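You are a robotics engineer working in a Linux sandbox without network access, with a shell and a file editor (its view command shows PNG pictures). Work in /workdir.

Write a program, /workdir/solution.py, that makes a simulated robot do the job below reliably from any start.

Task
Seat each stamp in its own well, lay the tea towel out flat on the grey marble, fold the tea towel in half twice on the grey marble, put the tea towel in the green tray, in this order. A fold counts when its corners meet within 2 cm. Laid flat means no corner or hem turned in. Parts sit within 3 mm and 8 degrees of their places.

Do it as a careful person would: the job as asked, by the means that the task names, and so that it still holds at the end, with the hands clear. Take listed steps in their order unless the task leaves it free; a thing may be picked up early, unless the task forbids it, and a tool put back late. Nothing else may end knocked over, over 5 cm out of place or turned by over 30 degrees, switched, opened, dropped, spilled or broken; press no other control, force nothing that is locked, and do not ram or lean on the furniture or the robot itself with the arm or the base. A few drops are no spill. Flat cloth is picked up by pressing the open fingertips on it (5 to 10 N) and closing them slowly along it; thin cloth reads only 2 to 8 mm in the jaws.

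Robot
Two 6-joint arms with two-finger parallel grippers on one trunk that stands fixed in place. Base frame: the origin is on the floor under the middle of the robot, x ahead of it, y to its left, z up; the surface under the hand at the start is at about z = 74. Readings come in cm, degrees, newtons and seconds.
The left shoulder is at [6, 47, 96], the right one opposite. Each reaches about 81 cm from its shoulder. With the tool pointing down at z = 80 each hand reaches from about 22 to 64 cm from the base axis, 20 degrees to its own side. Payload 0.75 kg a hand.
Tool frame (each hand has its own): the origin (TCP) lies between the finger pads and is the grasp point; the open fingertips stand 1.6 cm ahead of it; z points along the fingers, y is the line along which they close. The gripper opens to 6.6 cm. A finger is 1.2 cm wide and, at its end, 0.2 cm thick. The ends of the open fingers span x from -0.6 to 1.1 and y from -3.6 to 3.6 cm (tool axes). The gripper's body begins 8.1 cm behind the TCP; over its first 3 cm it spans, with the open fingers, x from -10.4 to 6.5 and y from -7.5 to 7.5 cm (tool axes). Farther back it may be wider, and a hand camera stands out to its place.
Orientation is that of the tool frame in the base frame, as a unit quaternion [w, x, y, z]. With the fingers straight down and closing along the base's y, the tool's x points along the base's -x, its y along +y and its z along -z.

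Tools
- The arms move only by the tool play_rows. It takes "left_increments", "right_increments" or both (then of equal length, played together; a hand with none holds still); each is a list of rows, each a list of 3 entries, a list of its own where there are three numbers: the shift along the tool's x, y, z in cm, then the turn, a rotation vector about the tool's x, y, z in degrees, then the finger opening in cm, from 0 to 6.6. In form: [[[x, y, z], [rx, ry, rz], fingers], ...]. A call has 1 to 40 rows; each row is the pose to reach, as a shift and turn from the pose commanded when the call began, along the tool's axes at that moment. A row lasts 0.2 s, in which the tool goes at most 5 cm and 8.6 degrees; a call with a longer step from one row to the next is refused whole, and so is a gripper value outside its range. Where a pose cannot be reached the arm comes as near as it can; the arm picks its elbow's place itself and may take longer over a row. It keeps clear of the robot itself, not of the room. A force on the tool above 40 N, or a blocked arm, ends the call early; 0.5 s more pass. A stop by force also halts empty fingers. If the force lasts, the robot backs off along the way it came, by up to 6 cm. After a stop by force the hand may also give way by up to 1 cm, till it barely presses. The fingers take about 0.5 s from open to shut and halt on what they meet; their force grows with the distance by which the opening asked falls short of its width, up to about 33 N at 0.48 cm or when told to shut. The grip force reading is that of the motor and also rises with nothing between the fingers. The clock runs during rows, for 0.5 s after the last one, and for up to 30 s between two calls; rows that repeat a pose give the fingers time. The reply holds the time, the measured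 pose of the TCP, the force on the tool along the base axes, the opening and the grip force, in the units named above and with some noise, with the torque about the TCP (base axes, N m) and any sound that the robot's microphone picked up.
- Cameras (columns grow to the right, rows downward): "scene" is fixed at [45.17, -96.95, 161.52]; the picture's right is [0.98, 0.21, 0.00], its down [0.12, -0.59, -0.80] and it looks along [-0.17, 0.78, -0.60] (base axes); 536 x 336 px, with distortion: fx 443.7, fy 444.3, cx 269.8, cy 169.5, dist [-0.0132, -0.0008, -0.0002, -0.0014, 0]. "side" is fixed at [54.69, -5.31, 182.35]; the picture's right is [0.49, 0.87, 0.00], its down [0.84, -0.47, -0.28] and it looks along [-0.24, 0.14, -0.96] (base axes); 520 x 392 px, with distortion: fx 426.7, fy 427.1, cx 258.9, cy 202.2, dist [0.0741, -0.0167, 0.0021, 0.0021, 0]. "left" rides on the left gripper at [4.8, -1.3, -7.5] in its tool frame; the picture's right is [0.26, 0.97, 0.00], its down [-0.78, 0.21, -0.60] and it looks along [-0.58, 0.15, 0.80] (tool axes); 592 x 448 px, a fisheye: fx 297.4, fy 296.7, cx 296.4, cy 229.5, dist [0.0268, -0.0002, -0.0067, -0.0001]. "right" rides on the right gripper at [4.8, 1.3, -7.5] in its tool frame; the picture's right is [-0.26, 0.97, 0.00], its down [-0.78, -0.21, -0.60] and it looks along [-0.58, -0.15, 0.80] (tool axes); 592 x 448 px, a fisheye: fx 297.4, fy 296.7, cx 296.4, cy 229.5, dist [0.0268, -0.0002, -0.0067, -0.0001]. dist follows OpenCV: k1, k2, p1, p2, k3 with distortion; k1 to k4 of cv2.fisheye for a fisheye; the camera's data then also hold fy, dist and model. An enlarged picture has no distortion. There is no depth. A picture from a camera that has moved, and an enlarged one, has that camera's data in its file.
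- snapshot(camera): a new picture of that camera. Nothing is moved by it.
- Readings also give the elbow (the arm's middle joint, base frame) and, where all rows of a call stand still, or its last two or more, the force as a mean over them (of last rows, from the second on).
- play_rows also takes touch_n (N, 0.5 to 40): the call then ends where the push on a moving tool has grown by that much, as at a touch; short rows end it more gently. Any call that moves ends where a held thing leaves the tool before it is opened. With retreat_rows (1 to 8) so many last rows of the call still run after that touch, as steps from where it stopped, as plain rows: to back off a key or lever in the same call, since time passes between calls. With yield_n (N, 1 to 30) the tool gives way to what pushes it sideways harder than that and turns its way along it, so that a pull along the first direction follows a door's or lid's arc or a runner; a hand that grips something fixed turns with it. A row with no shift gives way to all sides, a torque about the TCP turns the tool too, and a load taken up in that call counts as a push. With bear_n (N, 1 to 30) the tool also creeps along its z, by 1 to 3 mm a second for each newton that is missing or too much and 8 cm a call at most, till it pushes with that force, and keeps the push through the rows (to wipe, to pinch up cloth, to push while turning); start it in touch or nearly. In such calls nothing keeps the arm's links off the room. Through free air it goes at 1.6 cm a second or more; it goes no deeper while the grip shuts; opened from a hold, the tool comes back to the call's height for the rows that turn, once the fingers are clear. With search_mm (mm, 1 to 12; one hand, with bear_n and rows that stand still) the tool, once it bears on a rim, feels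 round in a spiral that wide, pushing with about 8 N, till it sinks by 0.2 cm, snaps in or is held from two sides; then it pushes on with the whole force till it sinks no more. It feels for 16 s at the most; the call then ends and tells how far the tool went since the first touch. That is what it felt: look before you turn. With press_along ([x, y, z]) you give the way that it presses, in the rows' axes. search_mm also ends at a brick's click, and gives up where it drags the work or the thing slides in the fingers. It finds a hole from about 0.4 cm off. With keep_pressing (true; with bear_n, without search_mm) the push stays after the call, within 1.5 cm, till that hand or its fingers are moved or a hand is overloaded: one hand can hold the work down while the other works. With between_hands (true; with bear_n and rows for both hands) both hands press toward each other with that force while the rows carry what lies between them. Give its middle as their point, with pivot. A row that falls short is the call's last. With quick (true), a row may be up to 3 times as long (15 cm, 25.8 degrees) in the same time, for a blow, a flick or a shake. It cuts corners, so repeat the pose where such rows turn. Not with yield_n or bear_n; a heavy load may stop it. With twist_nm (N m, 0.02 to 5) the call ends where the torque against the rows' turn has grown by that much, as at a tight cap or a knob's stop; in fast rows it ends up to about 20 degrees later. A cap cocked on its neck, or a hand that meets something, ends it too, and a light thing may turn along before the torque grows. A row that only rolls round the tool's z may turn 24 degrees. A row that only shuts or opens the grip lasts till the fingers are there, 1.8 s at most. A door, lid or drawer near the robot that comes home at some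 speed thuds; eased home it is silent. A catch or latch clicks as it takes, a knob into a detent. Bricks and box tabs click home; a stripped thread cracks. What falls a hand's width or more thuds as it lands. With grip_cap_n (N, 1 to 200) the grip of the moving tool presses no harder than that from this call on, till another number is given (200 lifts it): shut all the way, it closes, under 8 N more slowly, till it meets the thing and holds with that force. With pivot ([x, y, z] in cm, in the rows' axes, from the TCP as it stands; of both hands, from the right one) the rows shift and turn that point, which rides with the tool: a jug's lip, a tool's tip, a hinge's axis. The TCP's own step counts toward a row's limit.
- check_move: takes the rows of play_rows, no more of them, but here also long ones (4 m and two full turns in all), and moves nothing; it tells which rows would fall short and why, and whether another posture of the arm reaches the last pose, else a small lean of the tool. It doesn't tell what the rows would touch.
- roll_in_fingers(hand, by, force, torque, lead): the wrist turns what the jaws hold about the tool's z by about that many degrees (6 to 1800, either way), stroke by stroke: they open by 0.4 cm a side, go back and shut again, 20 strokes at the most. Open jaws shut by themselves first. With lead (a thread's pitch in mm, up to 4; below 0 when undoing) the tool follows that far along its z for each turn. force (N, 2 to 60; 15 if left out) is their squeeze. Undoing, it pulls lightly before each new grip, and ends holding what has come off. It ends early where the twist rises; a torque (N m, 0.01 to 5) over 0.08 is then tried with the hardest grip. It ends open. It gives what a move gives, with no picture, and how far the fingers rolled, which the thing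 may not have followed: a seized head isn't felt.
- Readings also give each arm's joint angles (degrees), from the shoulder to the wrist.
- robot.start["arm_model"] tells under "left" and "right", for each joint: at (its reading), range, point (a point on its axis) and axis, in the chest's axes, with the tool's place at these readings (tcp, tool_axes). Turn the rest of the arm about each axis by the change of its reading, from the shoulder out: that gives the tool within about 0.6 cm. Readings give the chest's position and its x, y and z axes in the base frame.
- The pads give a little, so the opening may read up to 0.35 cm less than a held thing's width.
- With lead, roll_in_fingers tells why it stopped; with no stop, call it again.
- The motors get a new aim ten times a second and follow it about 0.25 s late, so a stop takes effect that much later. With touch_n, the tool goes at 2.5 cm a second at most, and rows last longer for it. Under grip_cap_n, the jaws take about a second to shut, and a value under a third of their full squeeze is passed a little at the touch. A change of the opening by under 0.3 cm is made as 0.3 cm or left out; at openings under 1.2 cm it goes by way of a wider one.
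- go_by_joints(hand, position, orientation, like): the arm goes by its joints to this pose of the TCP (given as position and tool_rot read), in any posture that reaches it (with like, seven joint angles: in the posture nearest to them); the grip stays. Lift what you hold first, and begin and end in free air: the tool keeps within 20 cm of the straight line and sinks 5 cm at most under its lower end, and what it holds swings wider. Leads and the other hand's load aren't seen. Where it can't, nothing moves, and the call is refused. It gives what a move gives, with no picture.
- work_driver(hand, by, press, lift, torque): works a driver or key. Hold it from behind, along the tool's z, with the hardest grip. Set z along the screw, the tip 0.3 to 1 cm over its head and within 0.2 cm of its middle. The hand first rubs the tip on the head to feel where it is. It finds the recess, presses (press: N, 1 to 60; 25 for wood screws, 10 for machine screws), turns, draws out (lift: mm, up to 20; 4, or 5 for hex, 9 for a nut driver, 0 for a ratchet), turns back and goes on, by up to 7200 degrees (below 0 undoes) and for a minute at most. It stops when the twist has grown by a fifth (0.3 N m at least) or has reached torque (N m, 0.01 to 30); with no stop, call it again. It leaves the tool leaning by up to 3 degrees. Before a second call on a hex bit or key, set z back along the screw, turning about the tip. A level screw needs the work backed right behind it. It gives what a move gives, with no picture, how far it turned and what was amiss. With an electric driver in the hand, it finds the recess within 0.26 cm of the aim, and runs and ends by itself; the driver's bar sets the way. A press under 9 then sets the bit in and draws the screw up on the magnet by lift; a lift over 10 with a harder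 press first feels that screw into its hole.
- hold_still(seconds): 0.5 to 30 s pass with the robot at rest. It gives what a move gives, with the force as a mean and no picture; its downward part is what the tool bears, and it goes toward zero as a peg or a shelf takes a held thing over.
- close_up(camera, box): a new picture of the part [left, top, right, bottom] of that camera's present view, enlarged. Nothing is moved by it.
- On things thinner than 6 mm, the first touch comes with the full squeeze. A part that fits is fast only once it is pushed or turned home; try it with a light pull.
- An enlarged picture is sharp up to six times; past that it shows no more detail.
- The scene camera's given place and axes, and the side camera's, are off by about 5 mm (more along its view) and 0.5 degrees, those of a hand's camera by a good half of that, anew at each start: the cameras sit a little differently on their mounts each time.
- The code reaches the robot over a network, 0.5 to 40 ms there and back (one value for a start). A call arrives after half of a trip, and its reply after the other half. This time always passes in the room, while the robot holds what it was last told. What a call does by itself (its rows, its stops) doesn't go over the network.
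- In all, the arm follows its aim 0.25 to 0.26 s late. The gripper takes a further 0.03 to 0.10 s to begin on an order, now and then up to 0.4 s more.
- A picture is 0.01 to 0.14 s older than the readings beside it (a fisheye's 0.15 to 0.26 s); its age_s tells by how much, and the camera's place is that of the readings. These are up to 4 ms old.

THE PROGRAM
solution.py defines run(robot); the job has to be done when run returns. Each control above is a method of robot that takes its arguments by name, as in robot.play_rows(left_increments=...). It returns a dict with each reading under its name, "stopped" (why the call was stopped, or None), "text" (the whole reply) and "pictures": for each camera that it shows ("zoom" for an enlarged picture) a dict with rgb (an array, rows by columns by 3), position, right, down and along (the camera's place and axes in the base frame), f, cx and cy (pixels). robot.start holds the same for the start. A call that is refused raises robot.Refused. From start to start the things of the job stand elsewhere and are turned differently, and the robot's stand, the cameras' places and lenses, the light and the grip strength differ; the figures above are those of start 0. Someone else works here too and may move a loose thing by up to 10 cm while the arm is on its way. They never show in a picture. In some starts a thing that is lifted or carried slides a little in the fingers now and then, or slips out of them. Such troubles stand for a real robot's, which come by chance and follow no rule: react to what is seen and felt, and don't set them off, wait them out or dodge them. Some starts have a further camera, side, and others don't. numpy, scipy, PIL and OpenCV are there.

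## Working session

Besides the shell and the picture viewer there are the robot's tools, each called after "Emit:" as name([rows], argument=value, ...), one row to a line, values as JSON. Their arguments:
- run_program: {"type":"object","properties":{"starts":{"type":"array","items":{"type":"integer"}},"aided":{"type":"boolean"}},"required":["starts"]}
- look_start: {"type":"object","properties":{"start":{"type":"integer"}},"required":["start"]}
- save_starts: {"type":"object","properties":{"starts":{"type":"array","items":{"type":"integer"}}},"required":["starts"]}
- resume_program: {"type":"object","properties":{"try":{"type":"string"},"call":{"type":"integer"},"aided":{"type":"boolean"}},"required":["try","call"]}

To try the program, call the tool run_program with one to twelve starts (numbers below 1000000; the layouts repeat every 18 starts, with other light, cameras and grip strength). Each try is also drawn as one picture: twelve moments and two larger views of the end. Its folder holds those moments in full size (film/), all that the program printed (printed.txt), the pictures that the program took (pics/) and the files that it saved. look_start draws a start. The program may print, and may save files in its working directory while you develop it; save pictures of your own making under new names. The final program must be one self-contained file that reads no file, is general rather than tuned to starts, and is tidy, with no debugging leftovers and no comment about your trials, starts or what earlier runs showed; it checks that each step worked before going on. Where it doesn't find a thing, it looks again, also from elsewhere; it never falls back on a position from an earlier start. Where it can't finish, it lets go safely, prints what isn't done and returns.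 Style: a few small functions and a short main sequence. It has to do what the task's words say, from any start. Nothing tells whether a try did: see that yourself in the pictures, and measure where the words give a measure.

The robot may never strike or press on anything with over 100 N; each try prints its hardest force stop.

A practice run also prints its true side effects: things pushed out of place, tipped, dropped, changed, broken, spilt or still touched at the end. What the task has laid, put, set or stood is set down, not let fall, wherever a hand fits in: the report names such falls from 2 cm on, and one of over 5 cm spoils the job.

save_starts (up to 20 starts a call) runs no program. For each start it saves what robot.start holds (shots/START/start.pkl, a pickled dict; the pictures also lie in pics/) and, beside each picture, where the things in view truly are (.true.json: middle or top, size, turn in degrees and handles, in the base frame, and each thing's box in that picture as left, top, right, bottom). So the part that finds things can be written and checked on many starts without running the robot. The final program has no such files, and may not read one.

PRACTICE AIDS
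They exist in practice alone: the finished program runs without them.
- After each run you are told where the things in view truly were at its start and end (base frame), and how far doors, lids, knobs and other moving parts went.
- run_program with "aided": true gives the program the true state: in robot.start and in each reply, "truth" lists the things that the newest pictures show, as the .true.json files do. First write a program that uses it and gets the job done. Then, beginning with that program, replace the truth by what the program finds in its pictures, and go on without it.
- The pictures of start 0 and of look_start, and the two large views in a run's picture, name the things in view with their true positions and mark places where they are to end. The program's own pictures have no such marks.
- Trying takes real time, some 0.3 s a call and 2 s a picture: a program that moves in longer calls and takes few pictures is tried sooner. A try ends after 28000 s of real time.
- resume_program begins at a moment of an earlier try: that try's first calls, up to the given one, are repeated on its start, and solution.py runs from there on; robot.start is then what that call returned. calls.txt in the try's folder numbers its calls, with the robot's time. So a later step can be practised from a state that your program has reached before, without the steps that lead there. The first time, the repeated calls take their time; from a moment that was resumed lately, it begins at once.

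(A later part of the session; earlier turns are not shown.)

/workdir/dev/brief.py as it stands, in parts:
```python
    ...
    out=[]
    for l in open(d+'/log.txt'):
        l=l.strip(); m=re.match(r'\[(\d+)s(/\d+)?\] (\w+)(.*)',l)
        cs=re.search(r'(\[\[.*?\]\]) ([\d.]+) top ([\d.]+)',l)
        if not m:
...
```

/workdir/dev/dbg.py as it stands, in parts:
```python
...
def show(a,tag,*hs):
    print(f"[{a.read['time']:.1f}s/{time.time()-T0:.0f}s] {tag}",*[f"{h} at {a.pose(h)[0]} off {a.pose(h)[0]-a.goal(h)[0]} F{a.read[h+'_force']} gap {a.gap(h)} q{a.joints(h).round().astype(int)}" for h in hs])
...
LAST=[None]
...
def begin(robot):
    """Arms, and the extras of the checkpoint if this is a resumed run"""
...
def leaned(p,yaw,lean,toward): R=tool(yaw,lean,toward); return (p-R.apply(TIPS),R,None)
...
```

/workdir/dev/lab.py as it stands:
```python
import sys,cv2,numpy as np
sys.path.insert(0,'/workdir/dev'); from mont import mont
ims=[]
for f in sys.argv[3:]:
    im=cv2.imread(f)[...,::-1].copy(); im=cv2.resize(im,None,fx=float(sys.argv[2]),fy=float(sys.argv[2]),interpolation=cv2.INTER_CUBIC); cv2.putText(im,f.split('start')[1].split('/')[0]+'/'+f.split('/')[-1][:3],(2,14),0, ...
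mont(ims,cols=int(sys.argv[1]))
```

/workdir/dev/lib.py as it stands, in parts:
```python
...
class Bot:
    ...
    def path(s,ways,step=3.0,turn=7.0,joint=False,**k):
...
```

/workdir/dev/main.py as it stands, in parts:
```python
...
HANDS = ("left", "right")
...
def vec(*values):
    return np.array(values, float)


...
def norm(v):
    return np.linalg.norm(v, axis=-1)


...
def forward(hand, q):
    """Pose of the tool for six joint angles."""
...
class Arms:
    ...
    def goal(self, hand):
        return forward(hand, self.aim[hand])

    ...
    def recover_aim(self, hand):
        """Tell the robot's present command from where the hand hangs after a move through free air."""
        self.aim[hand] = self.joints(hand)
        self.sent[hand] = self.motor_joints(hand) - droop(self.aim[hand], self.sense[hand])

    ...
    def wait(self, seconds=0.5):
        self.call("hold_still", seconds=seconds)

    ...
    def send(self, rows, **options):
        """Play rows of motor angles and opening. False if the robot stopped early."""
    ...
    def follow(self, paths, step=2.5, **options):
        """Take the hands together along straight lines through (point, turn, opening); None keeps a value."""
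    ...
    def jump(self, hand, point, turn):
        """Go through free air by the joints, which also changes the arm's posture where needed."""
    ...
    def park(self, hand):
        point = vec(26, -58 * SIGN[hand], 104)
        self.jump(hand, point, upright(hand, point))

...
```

View /tmp/a.png

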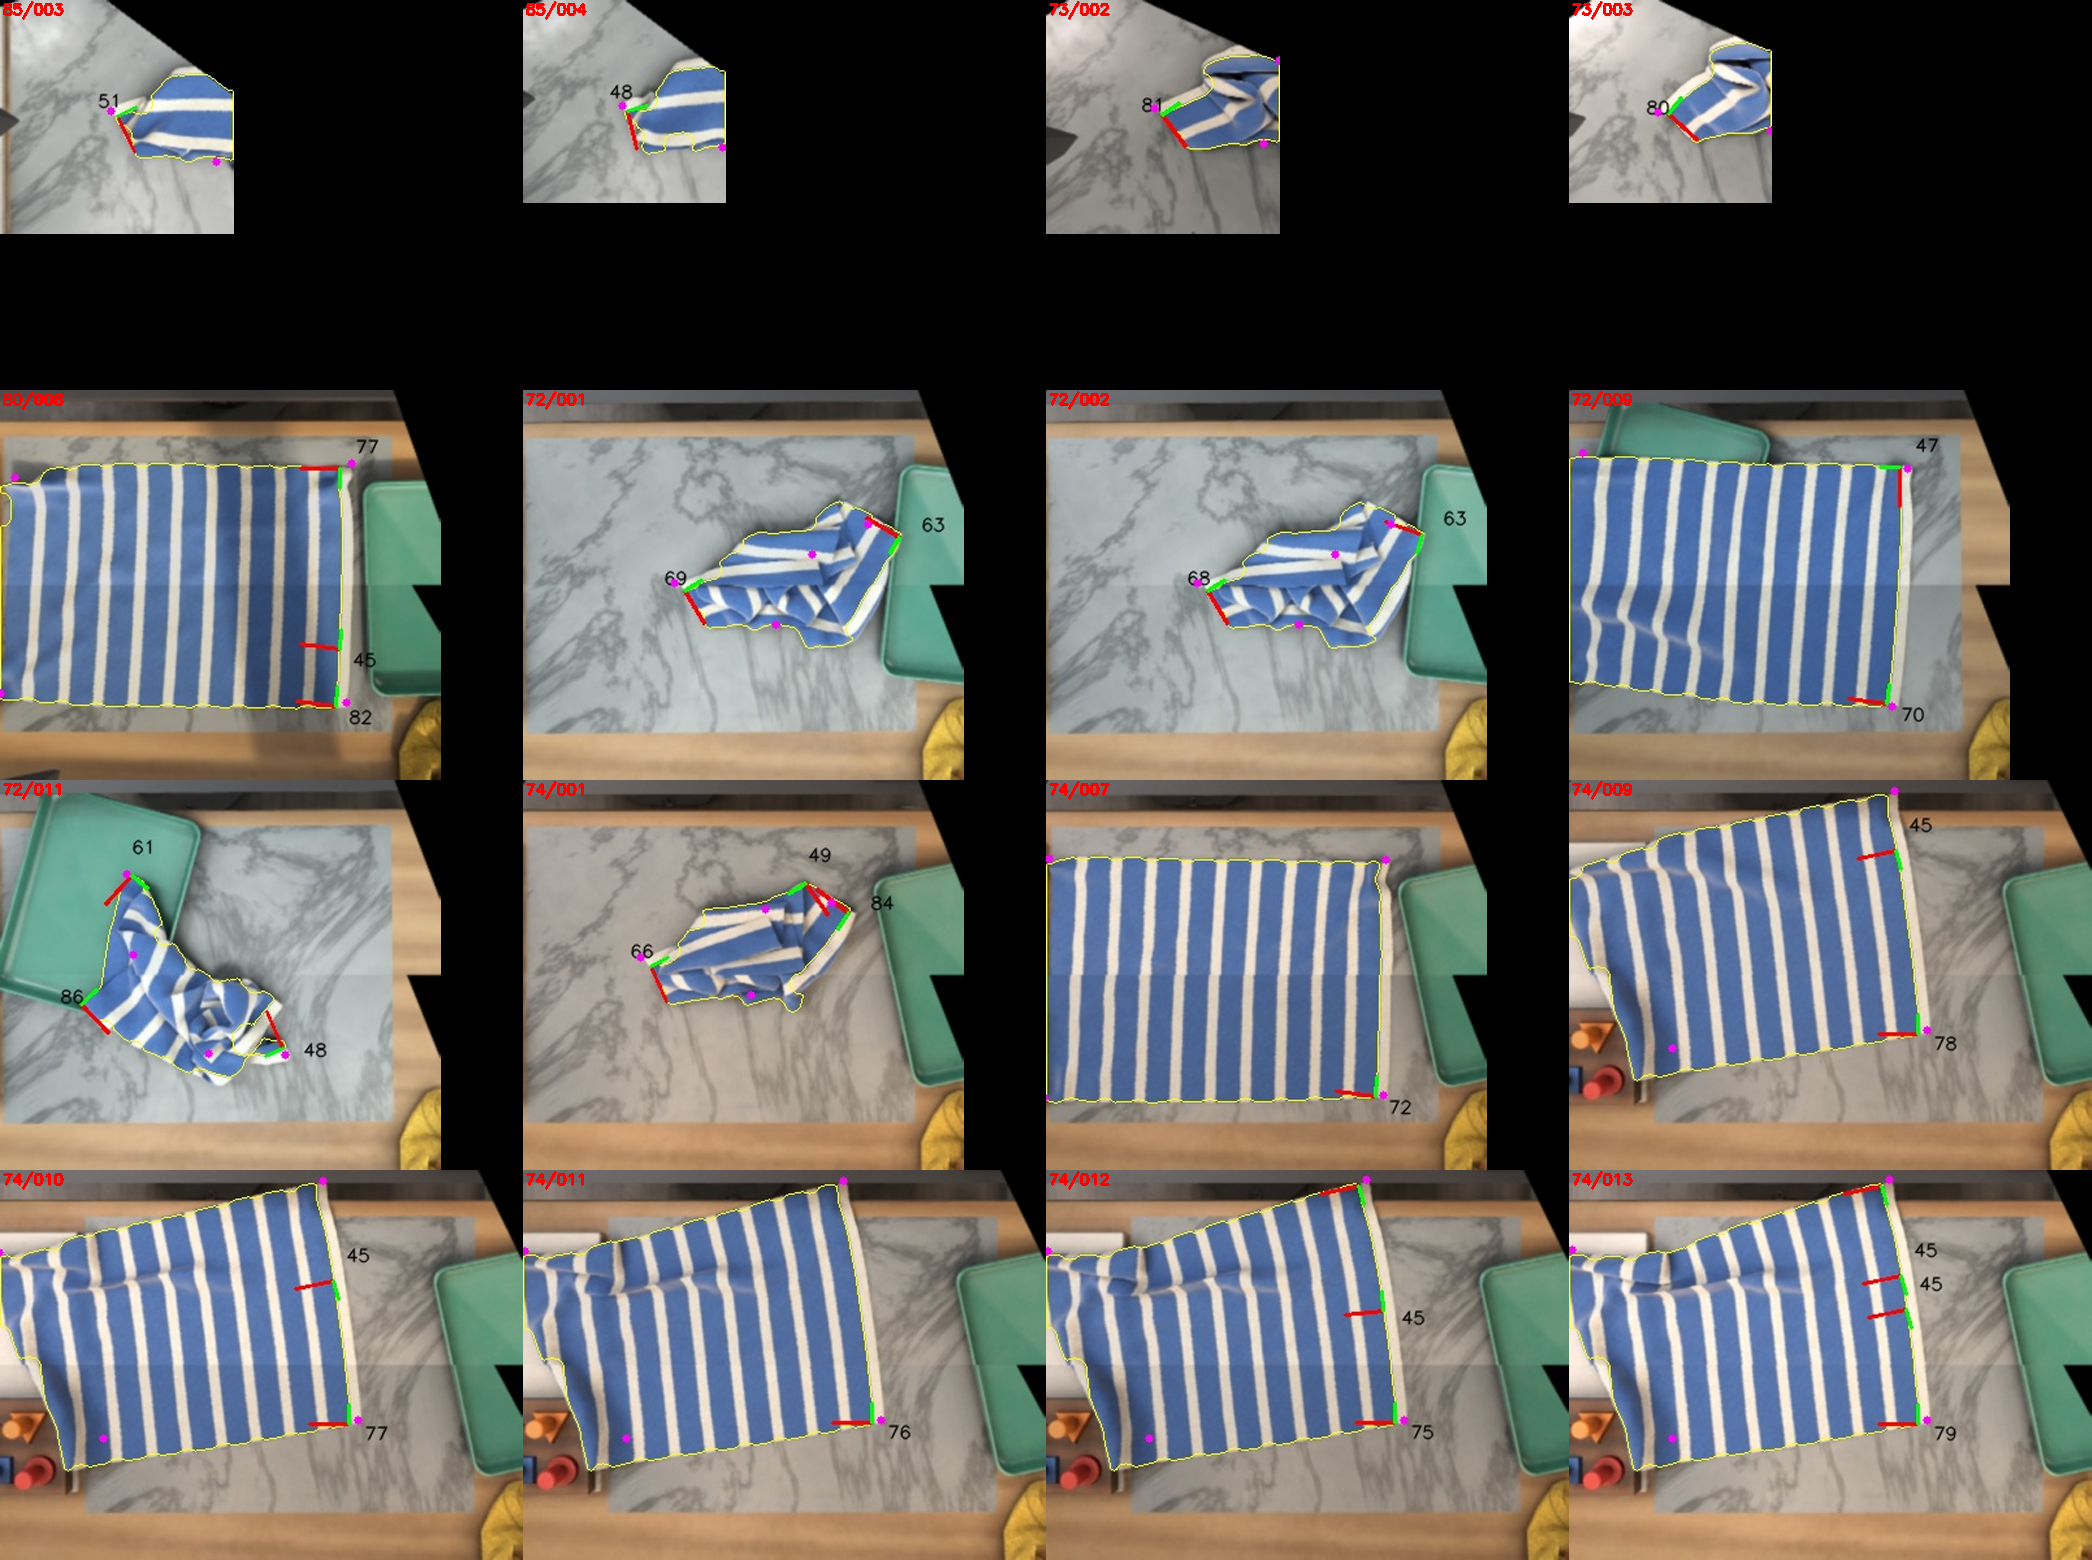

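```bash
cd /workdir; cat > dev/uv.py <<'EOF'
"""fold error parts: python3 dev/uv.py runs/077_start*
fold 1: e = bottom minus top length, s = bottom minus top sideways (+y), at the right / left end
fold 2: d = inner excess bottom/top, m = bottom minus top half length, h = bottom minus top half toward the hems, e' = inner minus outer toward the hems"""
import sys,re,ast,numpy as np
def cs(l):
    m=re.search(r'\[\[.*?\]\]',l); return m and np.array(ast.literal_eval(m[0]))
def mx(c): return np.linalg.norm(c[:,None]-c,axis=-1).max()
for d in sys.argv[1:]:
    L=open(d+'/log.txt').read().split('\n'); out=d[5:].replace('_start','/'); n=0; flat=None; slid=''
    for l in L:
        if '] survey' in l and cs(l) is not None: flat=cs(l); n=0
        if '] slide' in l: slid='S'
        c=cs(l)
        if c is None: continue
        if '] see_folded' in l and mx(c)>20:
            if n: out+=' (again)'; continue
            n=1; face=np.sign(np.cross(flat[1,:2]-flat[0,:2],flat[2,:2]-flat[1,:2])); hem=np.sign(flat[0,1]-flat[1,1])
            w=c[0,:2]-c[3,:2]+c[1,:2]-c[2,:2]; rightward=abs(w[0])>abs(w[1])
            top=[0,3] if (hem>0) else [1,2]; bot=[1,2] if hem>0 else [0,3]
            w=w/np.linalg.norm(w)
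            if rightward: w*=np.sign(w[0]); u=np.array([-w[1],w[0]])
            else: w*=np.sign(w[1]); u=np.array([-w[1],w[0]])
            k=np.argsort(c[top,:2]@w); top=[top[i] for i in k]; bot=[bot[i] for i in k]
            D=(c[bot]-c[top])[:,:2]
            out+=f" f{face:+.0f} h{hem:+.0f} {'R' if rightward else 'O'}{slid:1s} e {D[0]@u:+.1f} {D[1]@u:+.1f} s {D[0]@w:+.1f} {D[1]@w:+.1f} z {c[bot[0],2]-74.1:.1f}/{c[top[0],2]-74.1:.1f} {c[bot[1],2]-74.1:.1f}/{c[top[1],2]-74.1:.1f}"
        elif n and ('] see_folded' in l or l.strip().startswith('end')):
            end=l.strip().startswith('end')
            u=np.array([0,-1.]) if end else np.array([-1.,0]); v=(np.array([1.,0]) if end else np.array([0,-1.]))*(-1 if rightward else 1)
            b,t=(0,1) if not rightward else (1,0)
            ob,ib,it,ot=(c[i,:2] for i in (top[b],bot[b],bot[t],top[t]))
            out+=f" | {'tray' if end else 'F2'} d {(ib-ob)@u:+.1f} {(it-ot)@u:+.1f} m {(ob+ib-it-ot)@u/2:+.1f} h {(ob+ib-it-ot)@v/2:+.1f} e' {(ib-ob)@v:+.1f} {(it-ot)@v:+.1f} MAX {mx(c[:,:2]):.1f}/{mx(c):.1f}"
    if n: print(out)
EOF
python3 dev/uv.py runs/073_start* runs/076_start* runs/077_start* 2>&1 | grep -v -i -E 'deprec|face=np'
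```

```text
073/11 f+1 h+1 OS e -0.0 -0.0 s +0.4 +1.2 z 0.0/0.1 0.0/0.2 | F2 d +0.1 +1.6 m -1.7 h +0.5 e' -0.3 +0.0 MAX 2.6/2.6 | tray d +0.0 +1.6 m -0.5 h +0.6 e' -0.2 +0.1 MAX 1.6/1.7
073/16 f+1 h+1 OS e -2.9 +0.3 s -1.2 -0.4 z 0.8/0.0 0.0/0.1 | F2 d +2.6 -0.6 m -1.5 h +3.0 e' -2.6 +0.1 MAX 5.3/5.3 | tray d +2.3 -0.5 m -0.6 h +3.0 e' -2.6 +0.2 MAX 4.8/4.9
073/4 f+1 h+1 OS e -0.2 +0.2 s +0.3 +1.2 z 0.3/0.5 0.0/0.2 | F2 d +0.5 +1.6 m -0.0 h -0.3 e' -0.7 -0.2 MAX 1.6/1.6 | tray d +0.3 +1.6 m +0.8 h -0.4 e' -0.6 -0.1 MAX 1.9/1.9
076/57 f+1 h+1 OS e -0.5 +0.2 s -0.0 +0.6 z 0.8/1.2 0.0/0.3 | F2 d +2.0 +1.5 m -1.2 h +2.4 e' -1.7 -0.8 MAX 4.8/4.8 | tray d +1.7 +1.7 m -1.1 h +2.3 e' -1.3 -0.4 MAX 4.3/4.3
076/59 f+1 h+1 OS e -0.6 -0.2 s -0.3 +0.5 z 0.7/0.4 0.0/0.1 | F2 d -8.9 +1.1 m -9.6 h -1.6 e' -12.1 -5.2 MAX 16.9/16.9 | tray d +5.5 +11.7 m -2.5 h +0.9 e' -11.9 -12.3 MAX 17.1/17.1
076/61 f+1 h+1 OS e -0.7 -0.1 s +0.0 -0.1 z 1.2/1.4 0.0/0.5 | F2 d +0.8 +0.2 m +1.6 h -1.8 e' -0.7 -0.2 MAX 3.0/3.1 | tray d +0.8 +0.3 m +1.9 h -1.6 e' -0.6 -0.1 MAX 3.1/3.1
076/63 f-1 h-1 OS e -1.4 -0.5 s -1.1 -1.0 z 0.0/0.3 0.0/0.0 | F2 d +3.6 -0.1 m +0.6 h -1.1 e' -1.9 -1.2 MAX 4.1/4.1 | tray d +3.7 +0.7 m +1.4 h -0.6 e' -1.1 -1.1 MAX 4.0/4.0
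076/66 f-1 h-1 OS e -0.2 -0.3 s -0.8 +0.4 z 0.4/0.7 0.0/0.2 | F2 d +2.1 +1.7 m -0.3 h +0.4 e' -0.6 -1.5 MAX 2.7/2.7 | tray d +1.4 +1.8 m +0.3 h +0.4 e' -0.5 -1.3 MAX 2.2/2.2
077/75 f+1 h+1 OS e -0.2 -0.0 s -0.0 +0.9 z 0.8/1.2 0.0/0.4 (again) | F2 d +1.1 +1.4 m -0.1 h -0.4 e' -0.9 -1.1 MAX 1.8/2.0 | tray d +0.7 +1.3 m +0.2 h -0.4 e' -0.9 -1.1 MAX 1.8/2.0
077/76 f+1 h+1 OS e -0.3 +0.1 s -0.1 +0.4 z 1.0/1.1 0.0/0.3 (again) | F2 d +1.3 +0.6 m +0.8 h -0.7 e' -1.2 -0.1 MAX 2.2/2.3 | tray d +1.1 +0.7 m +0.9 h -0.6 e' -1.3 +0.0 MAX 2.2/2.3
077/78 f+1 h+1 OS e -0.8 -0.0 s -0.3 +0.3 z 0.6/0.1 0.1/0.2 | F2 d +1.3 +0.5 m -0.8 h +1.5 e' -0.5 +0.1 MAX 2.4/2.4 | tray d +1.2 +0.7 m -0.4 h +1.4 e' -0.5 +0.1 MAX 2.1/2.1
077/81 f-1 h+1 OS e -2.4 -0.1 s -1.8 -1.6 z 0.5/0.0 0.0/0.7 | F2 d +3.9 -1.6 m -1.4 h +1.2 e' -1.7 +0.3 MAX 4.7/4.9 | tray d +3.6 -1.5 m -0.7 h +1.4 e' -1.9 +0.0 MAX 4.1/4.3
077/82 f-1 h+1 OS e -1.3 -0.3 s -2.0 -2.1 z 0.7/0.0 0.0/0.7 | F2 d +3.9 -1.7 m -0.3 h -0.7 e' -1.8 -0.3 MAX 4.3/4.3 | tray d +3.6 -1.6 m +0.4 h -0.9 e' -1.6 -0.4 MAX 3.9/3.9
077/86 f+1 h+1 OS e -1.3 +0.2 s -0.5 -0.6 z 1.3/0.5 0.3/0.4 | F2 d +1.8 +0.1 m -0.2 h -0.6 e' -1.5 +0.3 MAX 2.3/2.3 | tray d +1.5 +0.2 m +0.3 h -0.5 e' -1.5 +0.2 MAX 2.1/2.1
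077/89 f+1 h+1 RS e -1.2 -0.3 s -0.7 -0.2 z 0.0/0.0 0.0/0.1 | F2 d +0.6 +1.7 m +1.5 h -2.0 e' -0.3 -1.8 MAX 4.0/4.0 | tray d +0.4 +2.0 m +1.7 h -2.2 e' -0.6 -2.3 MAX 4.7/4.7
```

```bash
cd /workdir; f=""; for s in 077_start78 077_start86 077_start82 077_start89 076_start57 076_start61; do f="$f $(ls runs/$s/dbg/*see_folded.jpg | head -2)"; done; python3 dev/lab.py 4 1.9 $f
```

```text
(no output)
```

View /tmp/a.png

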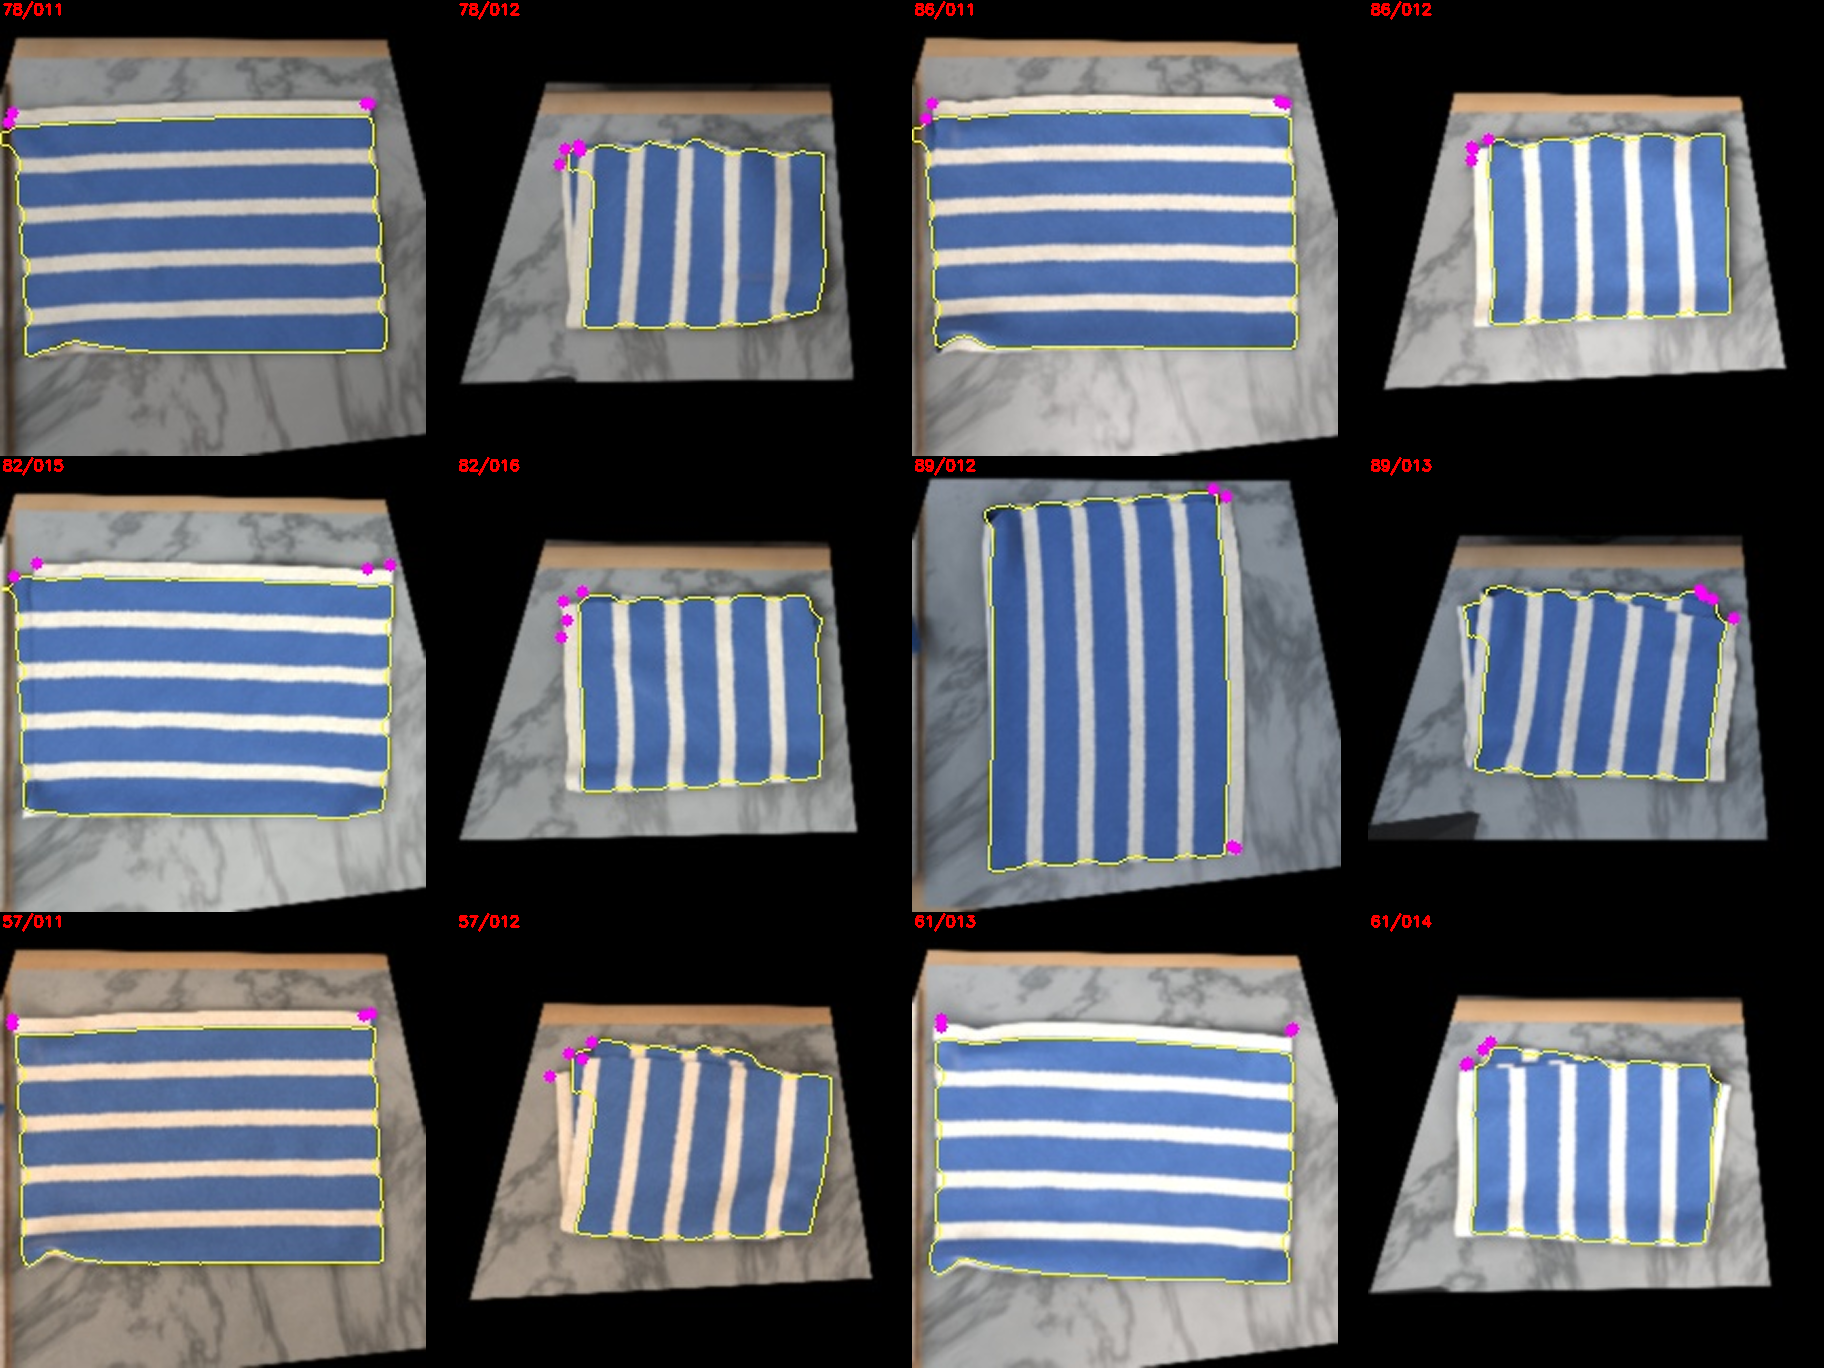

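```bash
cd /workdir
cat > solution.py <<'EOF'
import sys; sys.path.insert(0,'/workdir/dev')
from dbg import *
def rows_to(a,hand,p,R):
    o,ax=forward(hand,a.sent[hand]); return [ax.inv().apply(p-o).tolist(),np.degrees((ax.inv()*R).as_rotvec()).tolist(),3.4]
def run(robot):
    a,cp=begin(robot)
    a.park('left')
    for yaw in (5,20,35):
        for lean in (20,28,36,44):
            a.jump('right',*leaned(vec(34,8,80),yaw,lean,yaw)[:2]); res=[]
            for x in (26,27,28,29,30,31,32):
                p,R,_=leaned(vec(x,8,73.9),yaw,lean,yaw)
                t=robot.check_move(right_increments=[rows_to(a,'right',p,R)])['text']
                res.append(t.split('\n')[0][:150] if x==26 and yaw==5 else ('short' in t or 'body' in t))
            print(yaw,lean,res)
    for h,x,l in (('right',28,8),('left',46.4,0)):
        a.jump(h,*leaned(vec(x,4,84),0,l,0)[:2]); a.follow({h:[leaned(vec(x,4,74.8),0,l,0)]},step=1)
    show(a,'above',*HANDS)
    for k in range(2):
        try:
            a.send({h:[np.r_[a.sent[h],6.4]]*8 for h in HANDS},bear_n=10,press_along=[0,0,1]); print(LAST[0]['text'])
        except robot.Refused as e: print('refused',e)
        show(a,'pressed',*HANDS)
    a.wait(1); show(a,'waited',*HANDS)
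    a.send({h:[np.r_[a.sent[h],g] for g in (4,2,0,0)] for h in HANDS},bear_n=10,press_along=[0,0,1]); show(a,'closed',*HANDS)
    a.follow({h:[(a.goal(h)[0]+[0,0,4],None,6.4)] for h in HANDS}); [a.recover_aim(h) for h in HANDS]
    for z in (74.6,74,73.6,73.2,72.8,72.4):
        a.follow({h:[leaned(vec(x,4,z),0,l,0)] for h,x,l in (('right',28,8),('left',46.4,0))},step=0.5); a.wait(); show(a,f'z {z}',*HANDS)
    a.follow({h:[(a.goal(h)[0]+[0,0,8],None,6.4)] for h in HANDS})
EOF
```

```text
(no output)
```

Emit:
run_program(starts=[1])

```text
start 1: the program ran to its end; ended at 46 s after 119 calls; force stops 1, the hardest at 40 N; side effects: none; picture: runs/078_start1/film.png
truly, at the start (base frame, cm): round biscuit stamp middle [28.3, -16.9, 77.2], turned 33.0 degrees; square biscuit stamp middle [36.5, -2.5, 77.2], turned -56.0 degrees; six-sided biscuit stamp middle [35.4, -11.0, 77.2], turned 71.0 degrees; oval biscuit stamp middle [40.9, -20.3, 77.2], turned -6.0 degrees; three-sided biscuit stamp middle [35.0, -19.0, 77.2], turned -125.0 degrees; diamond biscuit stamp middle [27.3, -4.8, 77.2], turned 128.0 degrees; oblong biscuit stamp middle [40.7, -11.5, 77.2], turned -80.0 degrees; tea towel middle [39.9, 30.8, 75.8], its own corners [[41.3, 16.2, 74.1], [45.8, 30.3, 74.1], [33.0, 41.7, 74.1], [35.0, 32.3, 75.6]], 21% lying open; grey marble top [41.0, 25.0, 74.0], turned -90.0 degrees; towel tray top [39.2, 56.6, 74.4], turned -83.0 degrees; drying board middle [40.5, -11.5, 74.5], turned -90.0 degrees; stamp holder middle [50.8, -11.5, 75.8], turned -90.0 degrees; skinning box front clip middle [37.0, -25.1, 74.6], turned to 0.0 degrees (shut 0.0, open 90.0); skinning box lid middle [37.0, -32.5, 75.7], turned -180.0 degrees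; skinning box right clip middle [26.7, -32.5, 74.6], turned to 0.0 degrees (shut 0.0, open 90.0); skinning box left clip middle [47.3, -32.5, 74.6], turned to 0.0 degrees (shut 0.0, open 90.0)
truly, at the end (base frame, cm): round biscuit stamp middle [28.3, -16.9, 77.2], turned 33.0 degrees; square biscuit stamp middle [36.5, -2.5, 77.2], turned -56.0 degrees; six-sided biscuit stamp middle [35.4, -11.0, 77.2], turned 71.0 degrees; oval biscuit stamp middle [40.9, -20.3, 77.2], turned -6.0 degrees; three-sided biscuit stamp middle [35.0, -19.0, 77.2], turned -125.0 degrees; diamond biscuit stamp middle [27.3, -4.8, 77.2], turned 128.0 degrees; oblong biscuit stamp middle [40.7, -11.5, 77.2], turned -80.0 degrees; tea towel middle [39.9, 30.8, 75.8], its own corners [[41.3, 16.2, 74.1], [45.8, 30.3, 74.1], [33.0, 41.7, 74.1], [35.0, 32.3, 75.6]], 21% lying open; grey marble top [41.0, 25.0, 74.0], turned -90.0 degrees; towel tray top [39.2, 56.6, 74.4], turned -83.0 degrees; stamp holder middle [50.8, -11.5, 75.8], turned -90.0 degrees; drying board middle [40.5, -11.5, 74.5], turned -90.0 degrees; skinning box front clip middle [37.0, -25.1, 74.6], turned to 0.0 degrees (shut 0.0, open 90.0); skinning box right clip middle [26.7, -32.5, 74.6], turned to 0.0 degrees (shut 0.0, open 90.0); skinning box lid middle [37.0, -32.5, 75.7], turned -180.0 degrees; skinning box left clip middle [47.3, -32.5, 74.6], turned to 0.0 degrees (shut 0.0, open 90.0)
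truly, parts that move: skinning box front clip turns from 0 (shut) to 90 (open) degrees: 0 at the start, 0 to 0 on the way, 0 at the end; skinning box right clip turns from 0 (shut) to 90 (open) degrees: 0 at the start, 0 to 0 on the way, 0 at the end; skinning box left clip turns from 0 (shut) to 90 (open) degrees: 0 at the start, 0 to 0 on the way, 0 at the end
```

```bash
cd /workdir; cut -c1-330 runs/078*/log.txt
```

```text
5 20 ["right hand would fall short: row 1 (row 1: the arm would meet the robot's body; short by 1.5 cm and 0.0 degrees; no clear posture reaches the last pos", False, False, False, False, False, False]
5 28 ["right hand would fall short: row 1 (row 1: the arm would meet the robot's body; short by 3.2 cm and 1.0 degrees; no clear posture reaches the last pos", True, False, False, False, False, False]
5 36 ["right hand would fall short: row 1 (row 1: the arm would meet the robot's body; short by 4.2 cm and 1.0 degrees; no clear posture reaches the last pos", True, True, False, False, False, False]
5 44 ["right hand would fall short: row 1 (row 1: the arm would meet the robot's body; short by 4.9 cm and 1.0 degrees; no clear posture reaches the last pos", True, True, True, True, True, False]
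20 20 [True, False, False, False, False, False, False]
20 28 [True, True, False, False, False, False, False]
20 36 [True, True, True, False, False, False, False]
20 44 [True, True, True, True, True, False, False]
35 20 [True, False, False, False, False, False, False]
35 28 [True, True, False, False, False, False, False]
35 36 [True, True, True, False, False, False, False]
35 44 [True, True, True, True, False, False, False]
[24.3s/36s] above left at [46.54  3.91 76.56] off [-0.11 -0.09  0.11] F[4.5, -4.5, 3.0] gap 6.6 q[47 66 37  0 77 47] right at [28.09  3.81 76.27] off [ 0.07 -0.19 -0.2 ] F[-2.4, -3.4, 5.0] gap 6.6 q[69 53 63 -9 61 74]
time: 26.4
left_position: [46.53, 3.92, 75.74]
left_tool_rot: [0.001, 0.005, 1.0, 0.0]
left_force: [-20.9, 23.0, 14.6]
left_mean force: [-11.49, 12.98, 11.31]
left_torque: [-0.4, 0.11, -0.26]
left_finger_gap: 6.47
left_grasp_force: 0.1
left_joint angles: [46.8, 66.5, 0.0, 36.5, 0.0, 76.9, 46.2]
left_elbow: [26.5, 25.19, 102.5]
right_position: [28.19, 4.13, 75.57]
right_tool_rot: [0.072, 0.003, 0.997, 0.003]
right_force: [-9.9, -19.5, 15.8]
right_mean force: [-5.89, -11.47, 10.85]
right_torque: [-0.31, 0.02, -0.02]
right_finger_gap: 6.6
right_grasp_force: 0.0
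right_joint angles: [69.2, 53.9, 0.0, 62.9, -8.6, 60.2, 73.6]
right_elbow: [15.81, -21.11, 108.91]
left joints allow a turn about the tool's z of: [220.0, -120.0]
right joints allow a turn about the tool's z of: [100.0, -140.0]
chest position: [-0.06, -0.0, 96.02]
chest axes: [[1.0, 0.0, 0.0005], [0.0, 1.0, 0.0], [-0.0005, 0.0, 1.0]]
[26.4s/40s] pressed left at [46.53  3.92 75.74] off [0. 0. 0.] F[-20.9, 23.0, 14.6] gap 6.47 q[47 67 36  0 77 46] right at [28.19  4.13 75.57] off [0. 0. 0.] F[-9.9, -19.5, 15.8] gap 6.6 q[69 54 63 -9 60 74]
time: 28.5
left_position: [46.54, 3.91, 75.74]
left_tool_rot: [0.001, 0.005, 1.0, 0.0]
left_force: [-1.5, 2.9, 13.4]
left_mean force: [-2.22, 3.51, 14.09]
left_torque: [-0.21, 0.27, -0.26]
left_finger_gap: 6.47
left_grasp_force: 0.1
left_joint angles: [46.8, 66.6, 0.0, 36.5, 0.0, 76.9, 46.1]
left_elbow: [26.5, 25.19, 102.5]
right_position: [28.19, 4.13, 75.57]
right_tool_rot: [0.072, 0.003, 0.997, 0.003]
right_force: [-4.7, -5.9, 13.7]
right_mean force: [-5.34, -7.9, 14.75]
right_torque: [-0.42, 0.12, -0.07]
right_finger_gap: 6.6
right_grasp_force: 0.1
right_joint angles: [69.2, 53.9, 0.0, 62.8, -8.6, 60.2, 73.6]
right_elbow: [15.79, -21.11, 108.8]
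left joints allow a turn about the tool's z of: [220.0, -120.0]
right joints allow a turn about the tool's z of: [100.0, -140.0]
chest position: [-0.06, 0.01, 96.02]
chest axes: [[1.0, 0.0, 0.0006], [0.0, 1.0, -0.0001], [-0.0006, 0.0001, 1.0]]
[28.5s/43s] pressed left at [46.54  3.91 75.74] off [0. 0. 0.] F[-1.5, 2.9, 13.4] gap 6.47 q[47 67 36  0 77 46] right at [28.19  4.13 75.57] off [0. 0. 0.] F[-4.7, -5.9, 13.7] gap 6.6 q[69 54 63 -9 60 74]
[30.0s/44s] waited left at [46.54  3.91 75.74] off [0. 0. 0.] F[-1.6, 3.1, 13.3] gap 6.49 q[47 67 36  0 77 46] right at [28.19  4.13 75.57] off [0. 0. 0.] F[-4.0, -6.6, 14.6] gap 6.6 q[69 54 63 -9 60 74]
   note: 30.7 play_rows ['stopped in row 1 (right hand): the force on the tool passed its limit at 40 N (the readings are from after the stop); the commanded pose is now the measured one']
[30.7s/46s] closed left at [46.41  3.54 75.73] off [0. 0. 0.] F[-5.4, 5.3, -2.4] gap 3.98 q[47 67 36  0 76 47] right at [28.26  3.93 75.58] off [0. 0. 0.] F[-4.3, -12.7, 0.0] gap 5.79 q[69 54 63 -8 61 73]
[35.5s/51s] z 74.6 left at [46.95  3.92 76.44] off [ 0.3  -0.08  0.19] F[-3.0, 2.3, 3.1] gap 6.38 q[46 66 35  0 78 47] right at [27.82  3.9  76.43] off [-0.2  -0.1   0.16] F[0.2, 0.5, 3.8] gap 6.45 q[69 52 64 -8 61 74]
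[37.4s/54s] z 74 left at [46.95  3.99 75.76] off [ 0.3  -0.01  0.11] F[-11.2, 10.5, 4.2] gap 6.38 q[46 67 35  0 77 47] right at [27.76  3.92 75.85] off [-0.26 -0.08  0.18] F[0.6, 1.0, 4.8] gap 6.45 q[69 53 64 -8 60 74]
[39.1s/56s] z 73.6 left at [46.99  3.94 75.74] off [ 0.34 -0.06  0.49] F[-13.8, 13.7, 7.8] gap 6.36 q[46 67 35  0 77 46] right at [27.93  4.25 75.6 ] off [-0.09  0.25  0.33] F[-1.5, -1.3, 5.8] gap 6.45 q[69 54 63 -9 60 74]
[40.9s/58s] z 73.2 left at [47.01  3.89 75.73] off [ 0.36 -0.11  0.88] F[-20.7, 20.6, 11.8] gap 6.29 q[46 67 35  0 77 46] right at [27.94  4.29 75.59] off [-0.08  0.29  0.72] F[-7.0, -17.5, 9.0] gap 6.51 q[69 54 63 -9 60 74]
[42.6s/61s] z 72.8 left at [47.04  3.86 75.72] off [ 0.39 -0.14  1.27] F[-9.7, 9.9, 15.2] gap 6.27 q[46 67 35  0 77 46] right at [27.96  4.31 75.58] off [-0.06  0.31  1.11] F[-5.2, -10.5, 14.4] gap 6.56 q[69 54 63 -9 60 74]
[44.3s/63s] z 72.4 left at [47.11  3.83 75.69] off [ 0.46 -0.17  1.64] F[3.0, -2.1, 18.2] gap 6.2 q[46 67 35  0 77 45] right at [27.97  4.33 75.58] off [-0.05  0.33  1.51] F[-6.8, -16.4, 20.0] gap 6.6 q[69 54 63 -9 60 74]
```

```bash
cd /workdir; cat > dev/flats.py <<'EOF'
import sys,re,ast,numpy as np
n=np.linalg.norm
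for d in sys.argv[1:]:
    for l in open(d+'/log.txt'):
        m=re.search(r'(\[\[.*?\]\]) ([\d.]+) top ([\d.]+)',l)
        if '] survey' in l and m and float(m[2])>0.9:
            c=np.array(ast.literal_eval(m[1])); o=np.argsort(c[:,0]); ne=sorted(o[:2],key=lambda i:c[i,1]); fa=sorted(o[2:],key=lambda i:c[i,1])
            print(d[5:],'near %.1f far %.1f right %.1f left %.1f'%tuple(n((c[a]-c[b])[:2]) for a,b in (ne,fa,(ne[0],fa[0]),(ne[1],fa[1]))),'NR NL FR FL',*[c[i].tolist() for i in ne+fa],m[2],'top',m[3],re.search(r'misfit \S+',l)[0])
EOF
python3 dev/flats.py runs/076_start* runs/077_start*
```

```text
076_start54 near 41.0 far 43.3 right 29.8 left 30.6 NR NL FR FL [23.6, -6.7, 77.0] [26.1, 34.2, 74.1] [53.1, -11.0, 75.5] [56.6, 32.2, 74.1] 0.93 top 77.4 misfit 1.03
076_start55 near 43.9 far 43.8 right 29.8 left 29.7 NR NL FR FL [26.2, 0.7, 74.1] [26.0, 44.6, 74.3] [56.0, 0.5, 74.1] [55.7, 44.3, 74.2] 0.92 top 76.3 misfit 1.43
076_start57 near 43.4 far 44.3 right 29.4 left 30.6 NR NL FR FL [27.1, -7.9, 74.1] [26.5, 35.5, 74.9] [56.5, -9.5, 75.0] [57.1, 34.8, 74.1] 0.97 top 75.4 misfit 1.18
076_start57 near 43.4 far 43.7 right 29.9 left 30.8 NR NL FR FL [28.0, -10.4, 74.1] [24.4, 32.9, 74.7] [57.9, -9.5, 75.1] [55.2, 34.1, 74.1] 0.98 top 75.2 misfit 8.07
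076_start59 near 43.2 far 43.3 right 30.6 left 30.7 NR NL FR FL [25.6, -8.3, 74.1] [26.0, 34.9, 74.7] [56.2, -9.2, 74.1] [56.7, 34.1, 74.1] 0.97 top 75.4 misfit 1.23
076_start59 near 43.0 far 43.5 right 30.9 left 30.7 NR NL FR FL [26.8, -10.4, 74.1] [24.1, 32.5, 74.1] [57.7, -9.6, 74.1] [54.8, 33.8, 74.1] 0.97 top 75.0 misfit 8.31
076_start61 near 42.7 far 44.0 right 29.9 left 30.3 NR NL FR FL [26.7, -7.7, 74.1] [26.9, 35.0, 74.9] [56.6, -9.1, 74.8] [57.2, 34.9, 74.1] 0.97 top 75.6 misfit 1.27
076_start61 near 42.7 far 43.6 right 29.6 left 30.7 NR NL FR FL [28.0, -10.2, 74.1] [24.7, 32.4, 74.6] [57.6, -9.3, 74.6] [55.3, 34.2, 74.1] 0.97 top 75.4 misfit 1.07
076_start62 near 42.7 far 44.5 right 30.3 left 30.3 NR NL FR FL [26.9, -19.3, 75.8] [25.8, 23.4, 74.8] [57.2, -19.9, 74.6] [56.1, 24.6, 74.1] 0.98 top 75.8 misfit 0.88
076_start62 near 42.7 far 41.6 right 30.5 left 30.8 NR NL FR FL [31.0, -18.6, 75.6] [24.8, 23.6, 74.1] [61.2, -14.2, 74.6] [55.4, 27.0, 74.1] 0.94 top 76.2 misfit 1.55
076_start62 near 42.8 far 38.8 right 30.4 left 30.9 NR NL FR FL [33.7, -17.9, 75.6] [24.6, 23.9, 74.1] [63.3, -11.1, 74.6] [55.4, 26.9, 74.1] 0.92 top 76.9 misfit 3.35
076_start62 near 42.8 far 37.9 right 30.5 left 30.9 NR NL FR FL [34.5, -17.6, 75.6] [24.6, 24.0, 74.1] [64.0, -10.0, 74.6] [55.4, 26.9, 74.1] 0.91 top 76.7 misfit 3.97
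076_start63 near 42.9 far 43.9 right 28.8 left 30.8 NR NL FR FL [26.7, -8.3, 76.2] [26.0, 34.6, 74.6] [55.5, -9.6, 74.8] [56.8, 34.3, 74.1] 0.95 top 76.2 misfit 0.85
076_start63 near 42.9 far 43.7 right 28.5 left 31.2 NR NL FR FL [27.5, -10.1, 76.0] [24.6, 32.7, 74.4] [56.0, -9.6, 74.8] [55.8, 34.1, 74.1] 0.94 top 76.0 misfit 1.03
076_start64 near 42.5 far 43.7 right 30.9 left 28.3 NR NL FR FL [26.4, -9.2, 74.3] [26.7, 33.3, 75.2] [57.2, -7.4, 74.1] [54.9, 36.2, 74.1] 0.93 top 76.5 misfit 1.58
076_start66 near 43.4 far 44.2 right 30.3 left 30.5 NR NL FR FL [26.4, -9.5, 74.4] [26.6, 33.9, 75.6] [56.7, -10.0, 74.3] [57.1, 34.2, 74.3] 0.97 top 75.6 misfit 0.95
076_start66 near 43.0 far 44.0 right 30.0 left 30.6 NR NL FR FL [26.7, -10.4, 74.4] [25.6, 32.6, 74.7] [56.7, -10.0, 74.2] [56.2, 34.0, 74.2] 0.96 top 75.5 misfit 1.01
077_start72 near 41.8 far 42.3 right 29.7 left 30.6 NR NL FR FL [24.1, -8.0, 76.6] [26.1, 33.8, 74.7] [53.7, -10.4, 74.6] [56.6, 31.8, 74.2] 0.93 top 77.4 misfit 1.54
077_start74 near 43.1 far 43.7 right 30.7 left 30.2 NR NL FR FL [26.4, 0.4, 74.4] [26.5, 43.5, 74.1] [57.1, -0.4, 74.1] [56.7, 43.3, 74.1] 0.96 top 75.9 misfit 0.85
077_start75 near 43.4 far 44.3 right 30.5 left 30.1 NR NL FR FL [26.5, -8.3, 74.2] [26.2, 35.1, 75.4] [57.0, -9.2, 74.1] [56.3, 35.1, 74.2] 0.97 top 75.4 misfit 0.98
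077_start75 near 43.3 far 43.8 right 30.8 left 30.4 NR NL FR FL [27.4, -10.4, 74.2] [24.2, 32.8, 74.9] [58.2, -9.2, 74.1] [54.6, 34.5, 74.2] 0.98 top 75.2 misfit 8.4
077_start76 near 43.2 far 44.3 right 30.4 left 28.0 NR NL FR FL [26.6, -8.0, 74.3] [26.2, 35.2, 74.8] [57.0, -7.6, 74.2] [54.2, 36.6, 74.1] 0.96 top 76.2 misfit 0.97
077_start76 near 43.6 far 43.6 right 30.3 left 30.1 NR NL FR FL [27.9, -10.4, 74.3] [23.2, 32.9, 75.1] [58.1, -7.5, 74.2] [53.2, 35.8, 74.1] 0.97 top 75.2 misfit 1.13
077_start78 near 42.6 far 44.2 right 30.6 left 31.0 NR NL FR FL [26.3, -8.2, 74.1] [26.2, 34.4, 74.1] [56.8, -10.0, 74.2] [57.2, 34.2, 74.1] 0.97 top 75.5 misfit 1.25
077_start78 near 42.9 far 43.7 right 30.7 left 31.0 NR NL FR FL [27.5, -10.4, 74.1] [24.5, 32.4, 74.1] [58.2, -9.9, 74.1] [55.5, 33.7, 74.1] 0.97 top 75.2 misfit 0.68
077_start80 near 43.2 far 44.3 right 27.8 left 30.7 NR NL FR FL [27.9, -18.5, 74.1] [26.1, 24.7, 74.3] [55.6, -20.2, 75.0] [56.8, 24.1, 74.1] 0.97 top 76.5 misfit 1.73
077_start81 near 43.0 far 43.8 right 29.9 left 30.7 NR NL FR FL [26.0, -7.8, 74.3] [25.9, 35.2, 74.1] [55.9, -8.1, 75.3] [56.6, 35.7, 75.2] 0.97 top 75.4 misfit 0.79
077_start81 near 42.6 far 43.5 right 30.2 left 30.6 NR NL FR FL [27.1, -10.4, 74.3] [23.8, 32.1, 74.1] [57.2, -8.3, 75.4] [54.3, 35.1, 75.1] 0.96 top 75.4 misfit 9.05
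077_start82 near 43.4 far 44.3 right 30.2 left 29.6 NR NL FR FL [26.8, -8.4, 74.3] [25.9, 35.0, 74.1] [57.0, -7.5, 74.1] [55.4, 36.8, 75.3] 0.95 top 75.3 misfit 0.59
077_start82 near 43.2 far 44.0 right 30.2 left 30.1 NR NL FR FL [27.8, -10.4, 74.2] [23.8, 32.6, 74.1] [57.9, -7.5, 74.1] [53.7, 36.3, 75.2] 0.95 top 75.3 misfit 0.73
077_start86 near 42.8 far 44.2 right 30.5 left 30.6 NR NL FR FL [26.3, -7.9, 74.1] [26.5, 34.9, 74.4] [56.8, -9.3, 74.1] [57.1, 34.9, 74.1] 0.98 top 75.1 misfit 0.87
077_start86 near 42.6 far 43.6 right 30.7 left 30.8 NR NL FR FL [27.4, -10.4, 74.1] [24.0, 32.1, 74.2] [58.1, -9.4, 74.1] [54.7, 34.1, 74.1] 0.98 top 75.0 misfit 6.11
077_start89 near 42.8 far 44.1 right 30.9 left 30.7 NR NL FR FL [24.7, -7.6, 74.1] [25.2, 35.2, 74.1] [55.6, -8.9, 74.4] [55.9, 35.2, 74.1] 0.98 top 75.3 misfit 1.15
077_start89 near 42.9 far 43.6 right 30.7 left 30.8 NR NL FR FL [26.4, -10.4, 74.1] [22.6, 32.3, 74.1] [57.1, -9.0, 74.4] [53.3, 34.4, 74.1] 0.97 top 75.0 misfit 7.19
```

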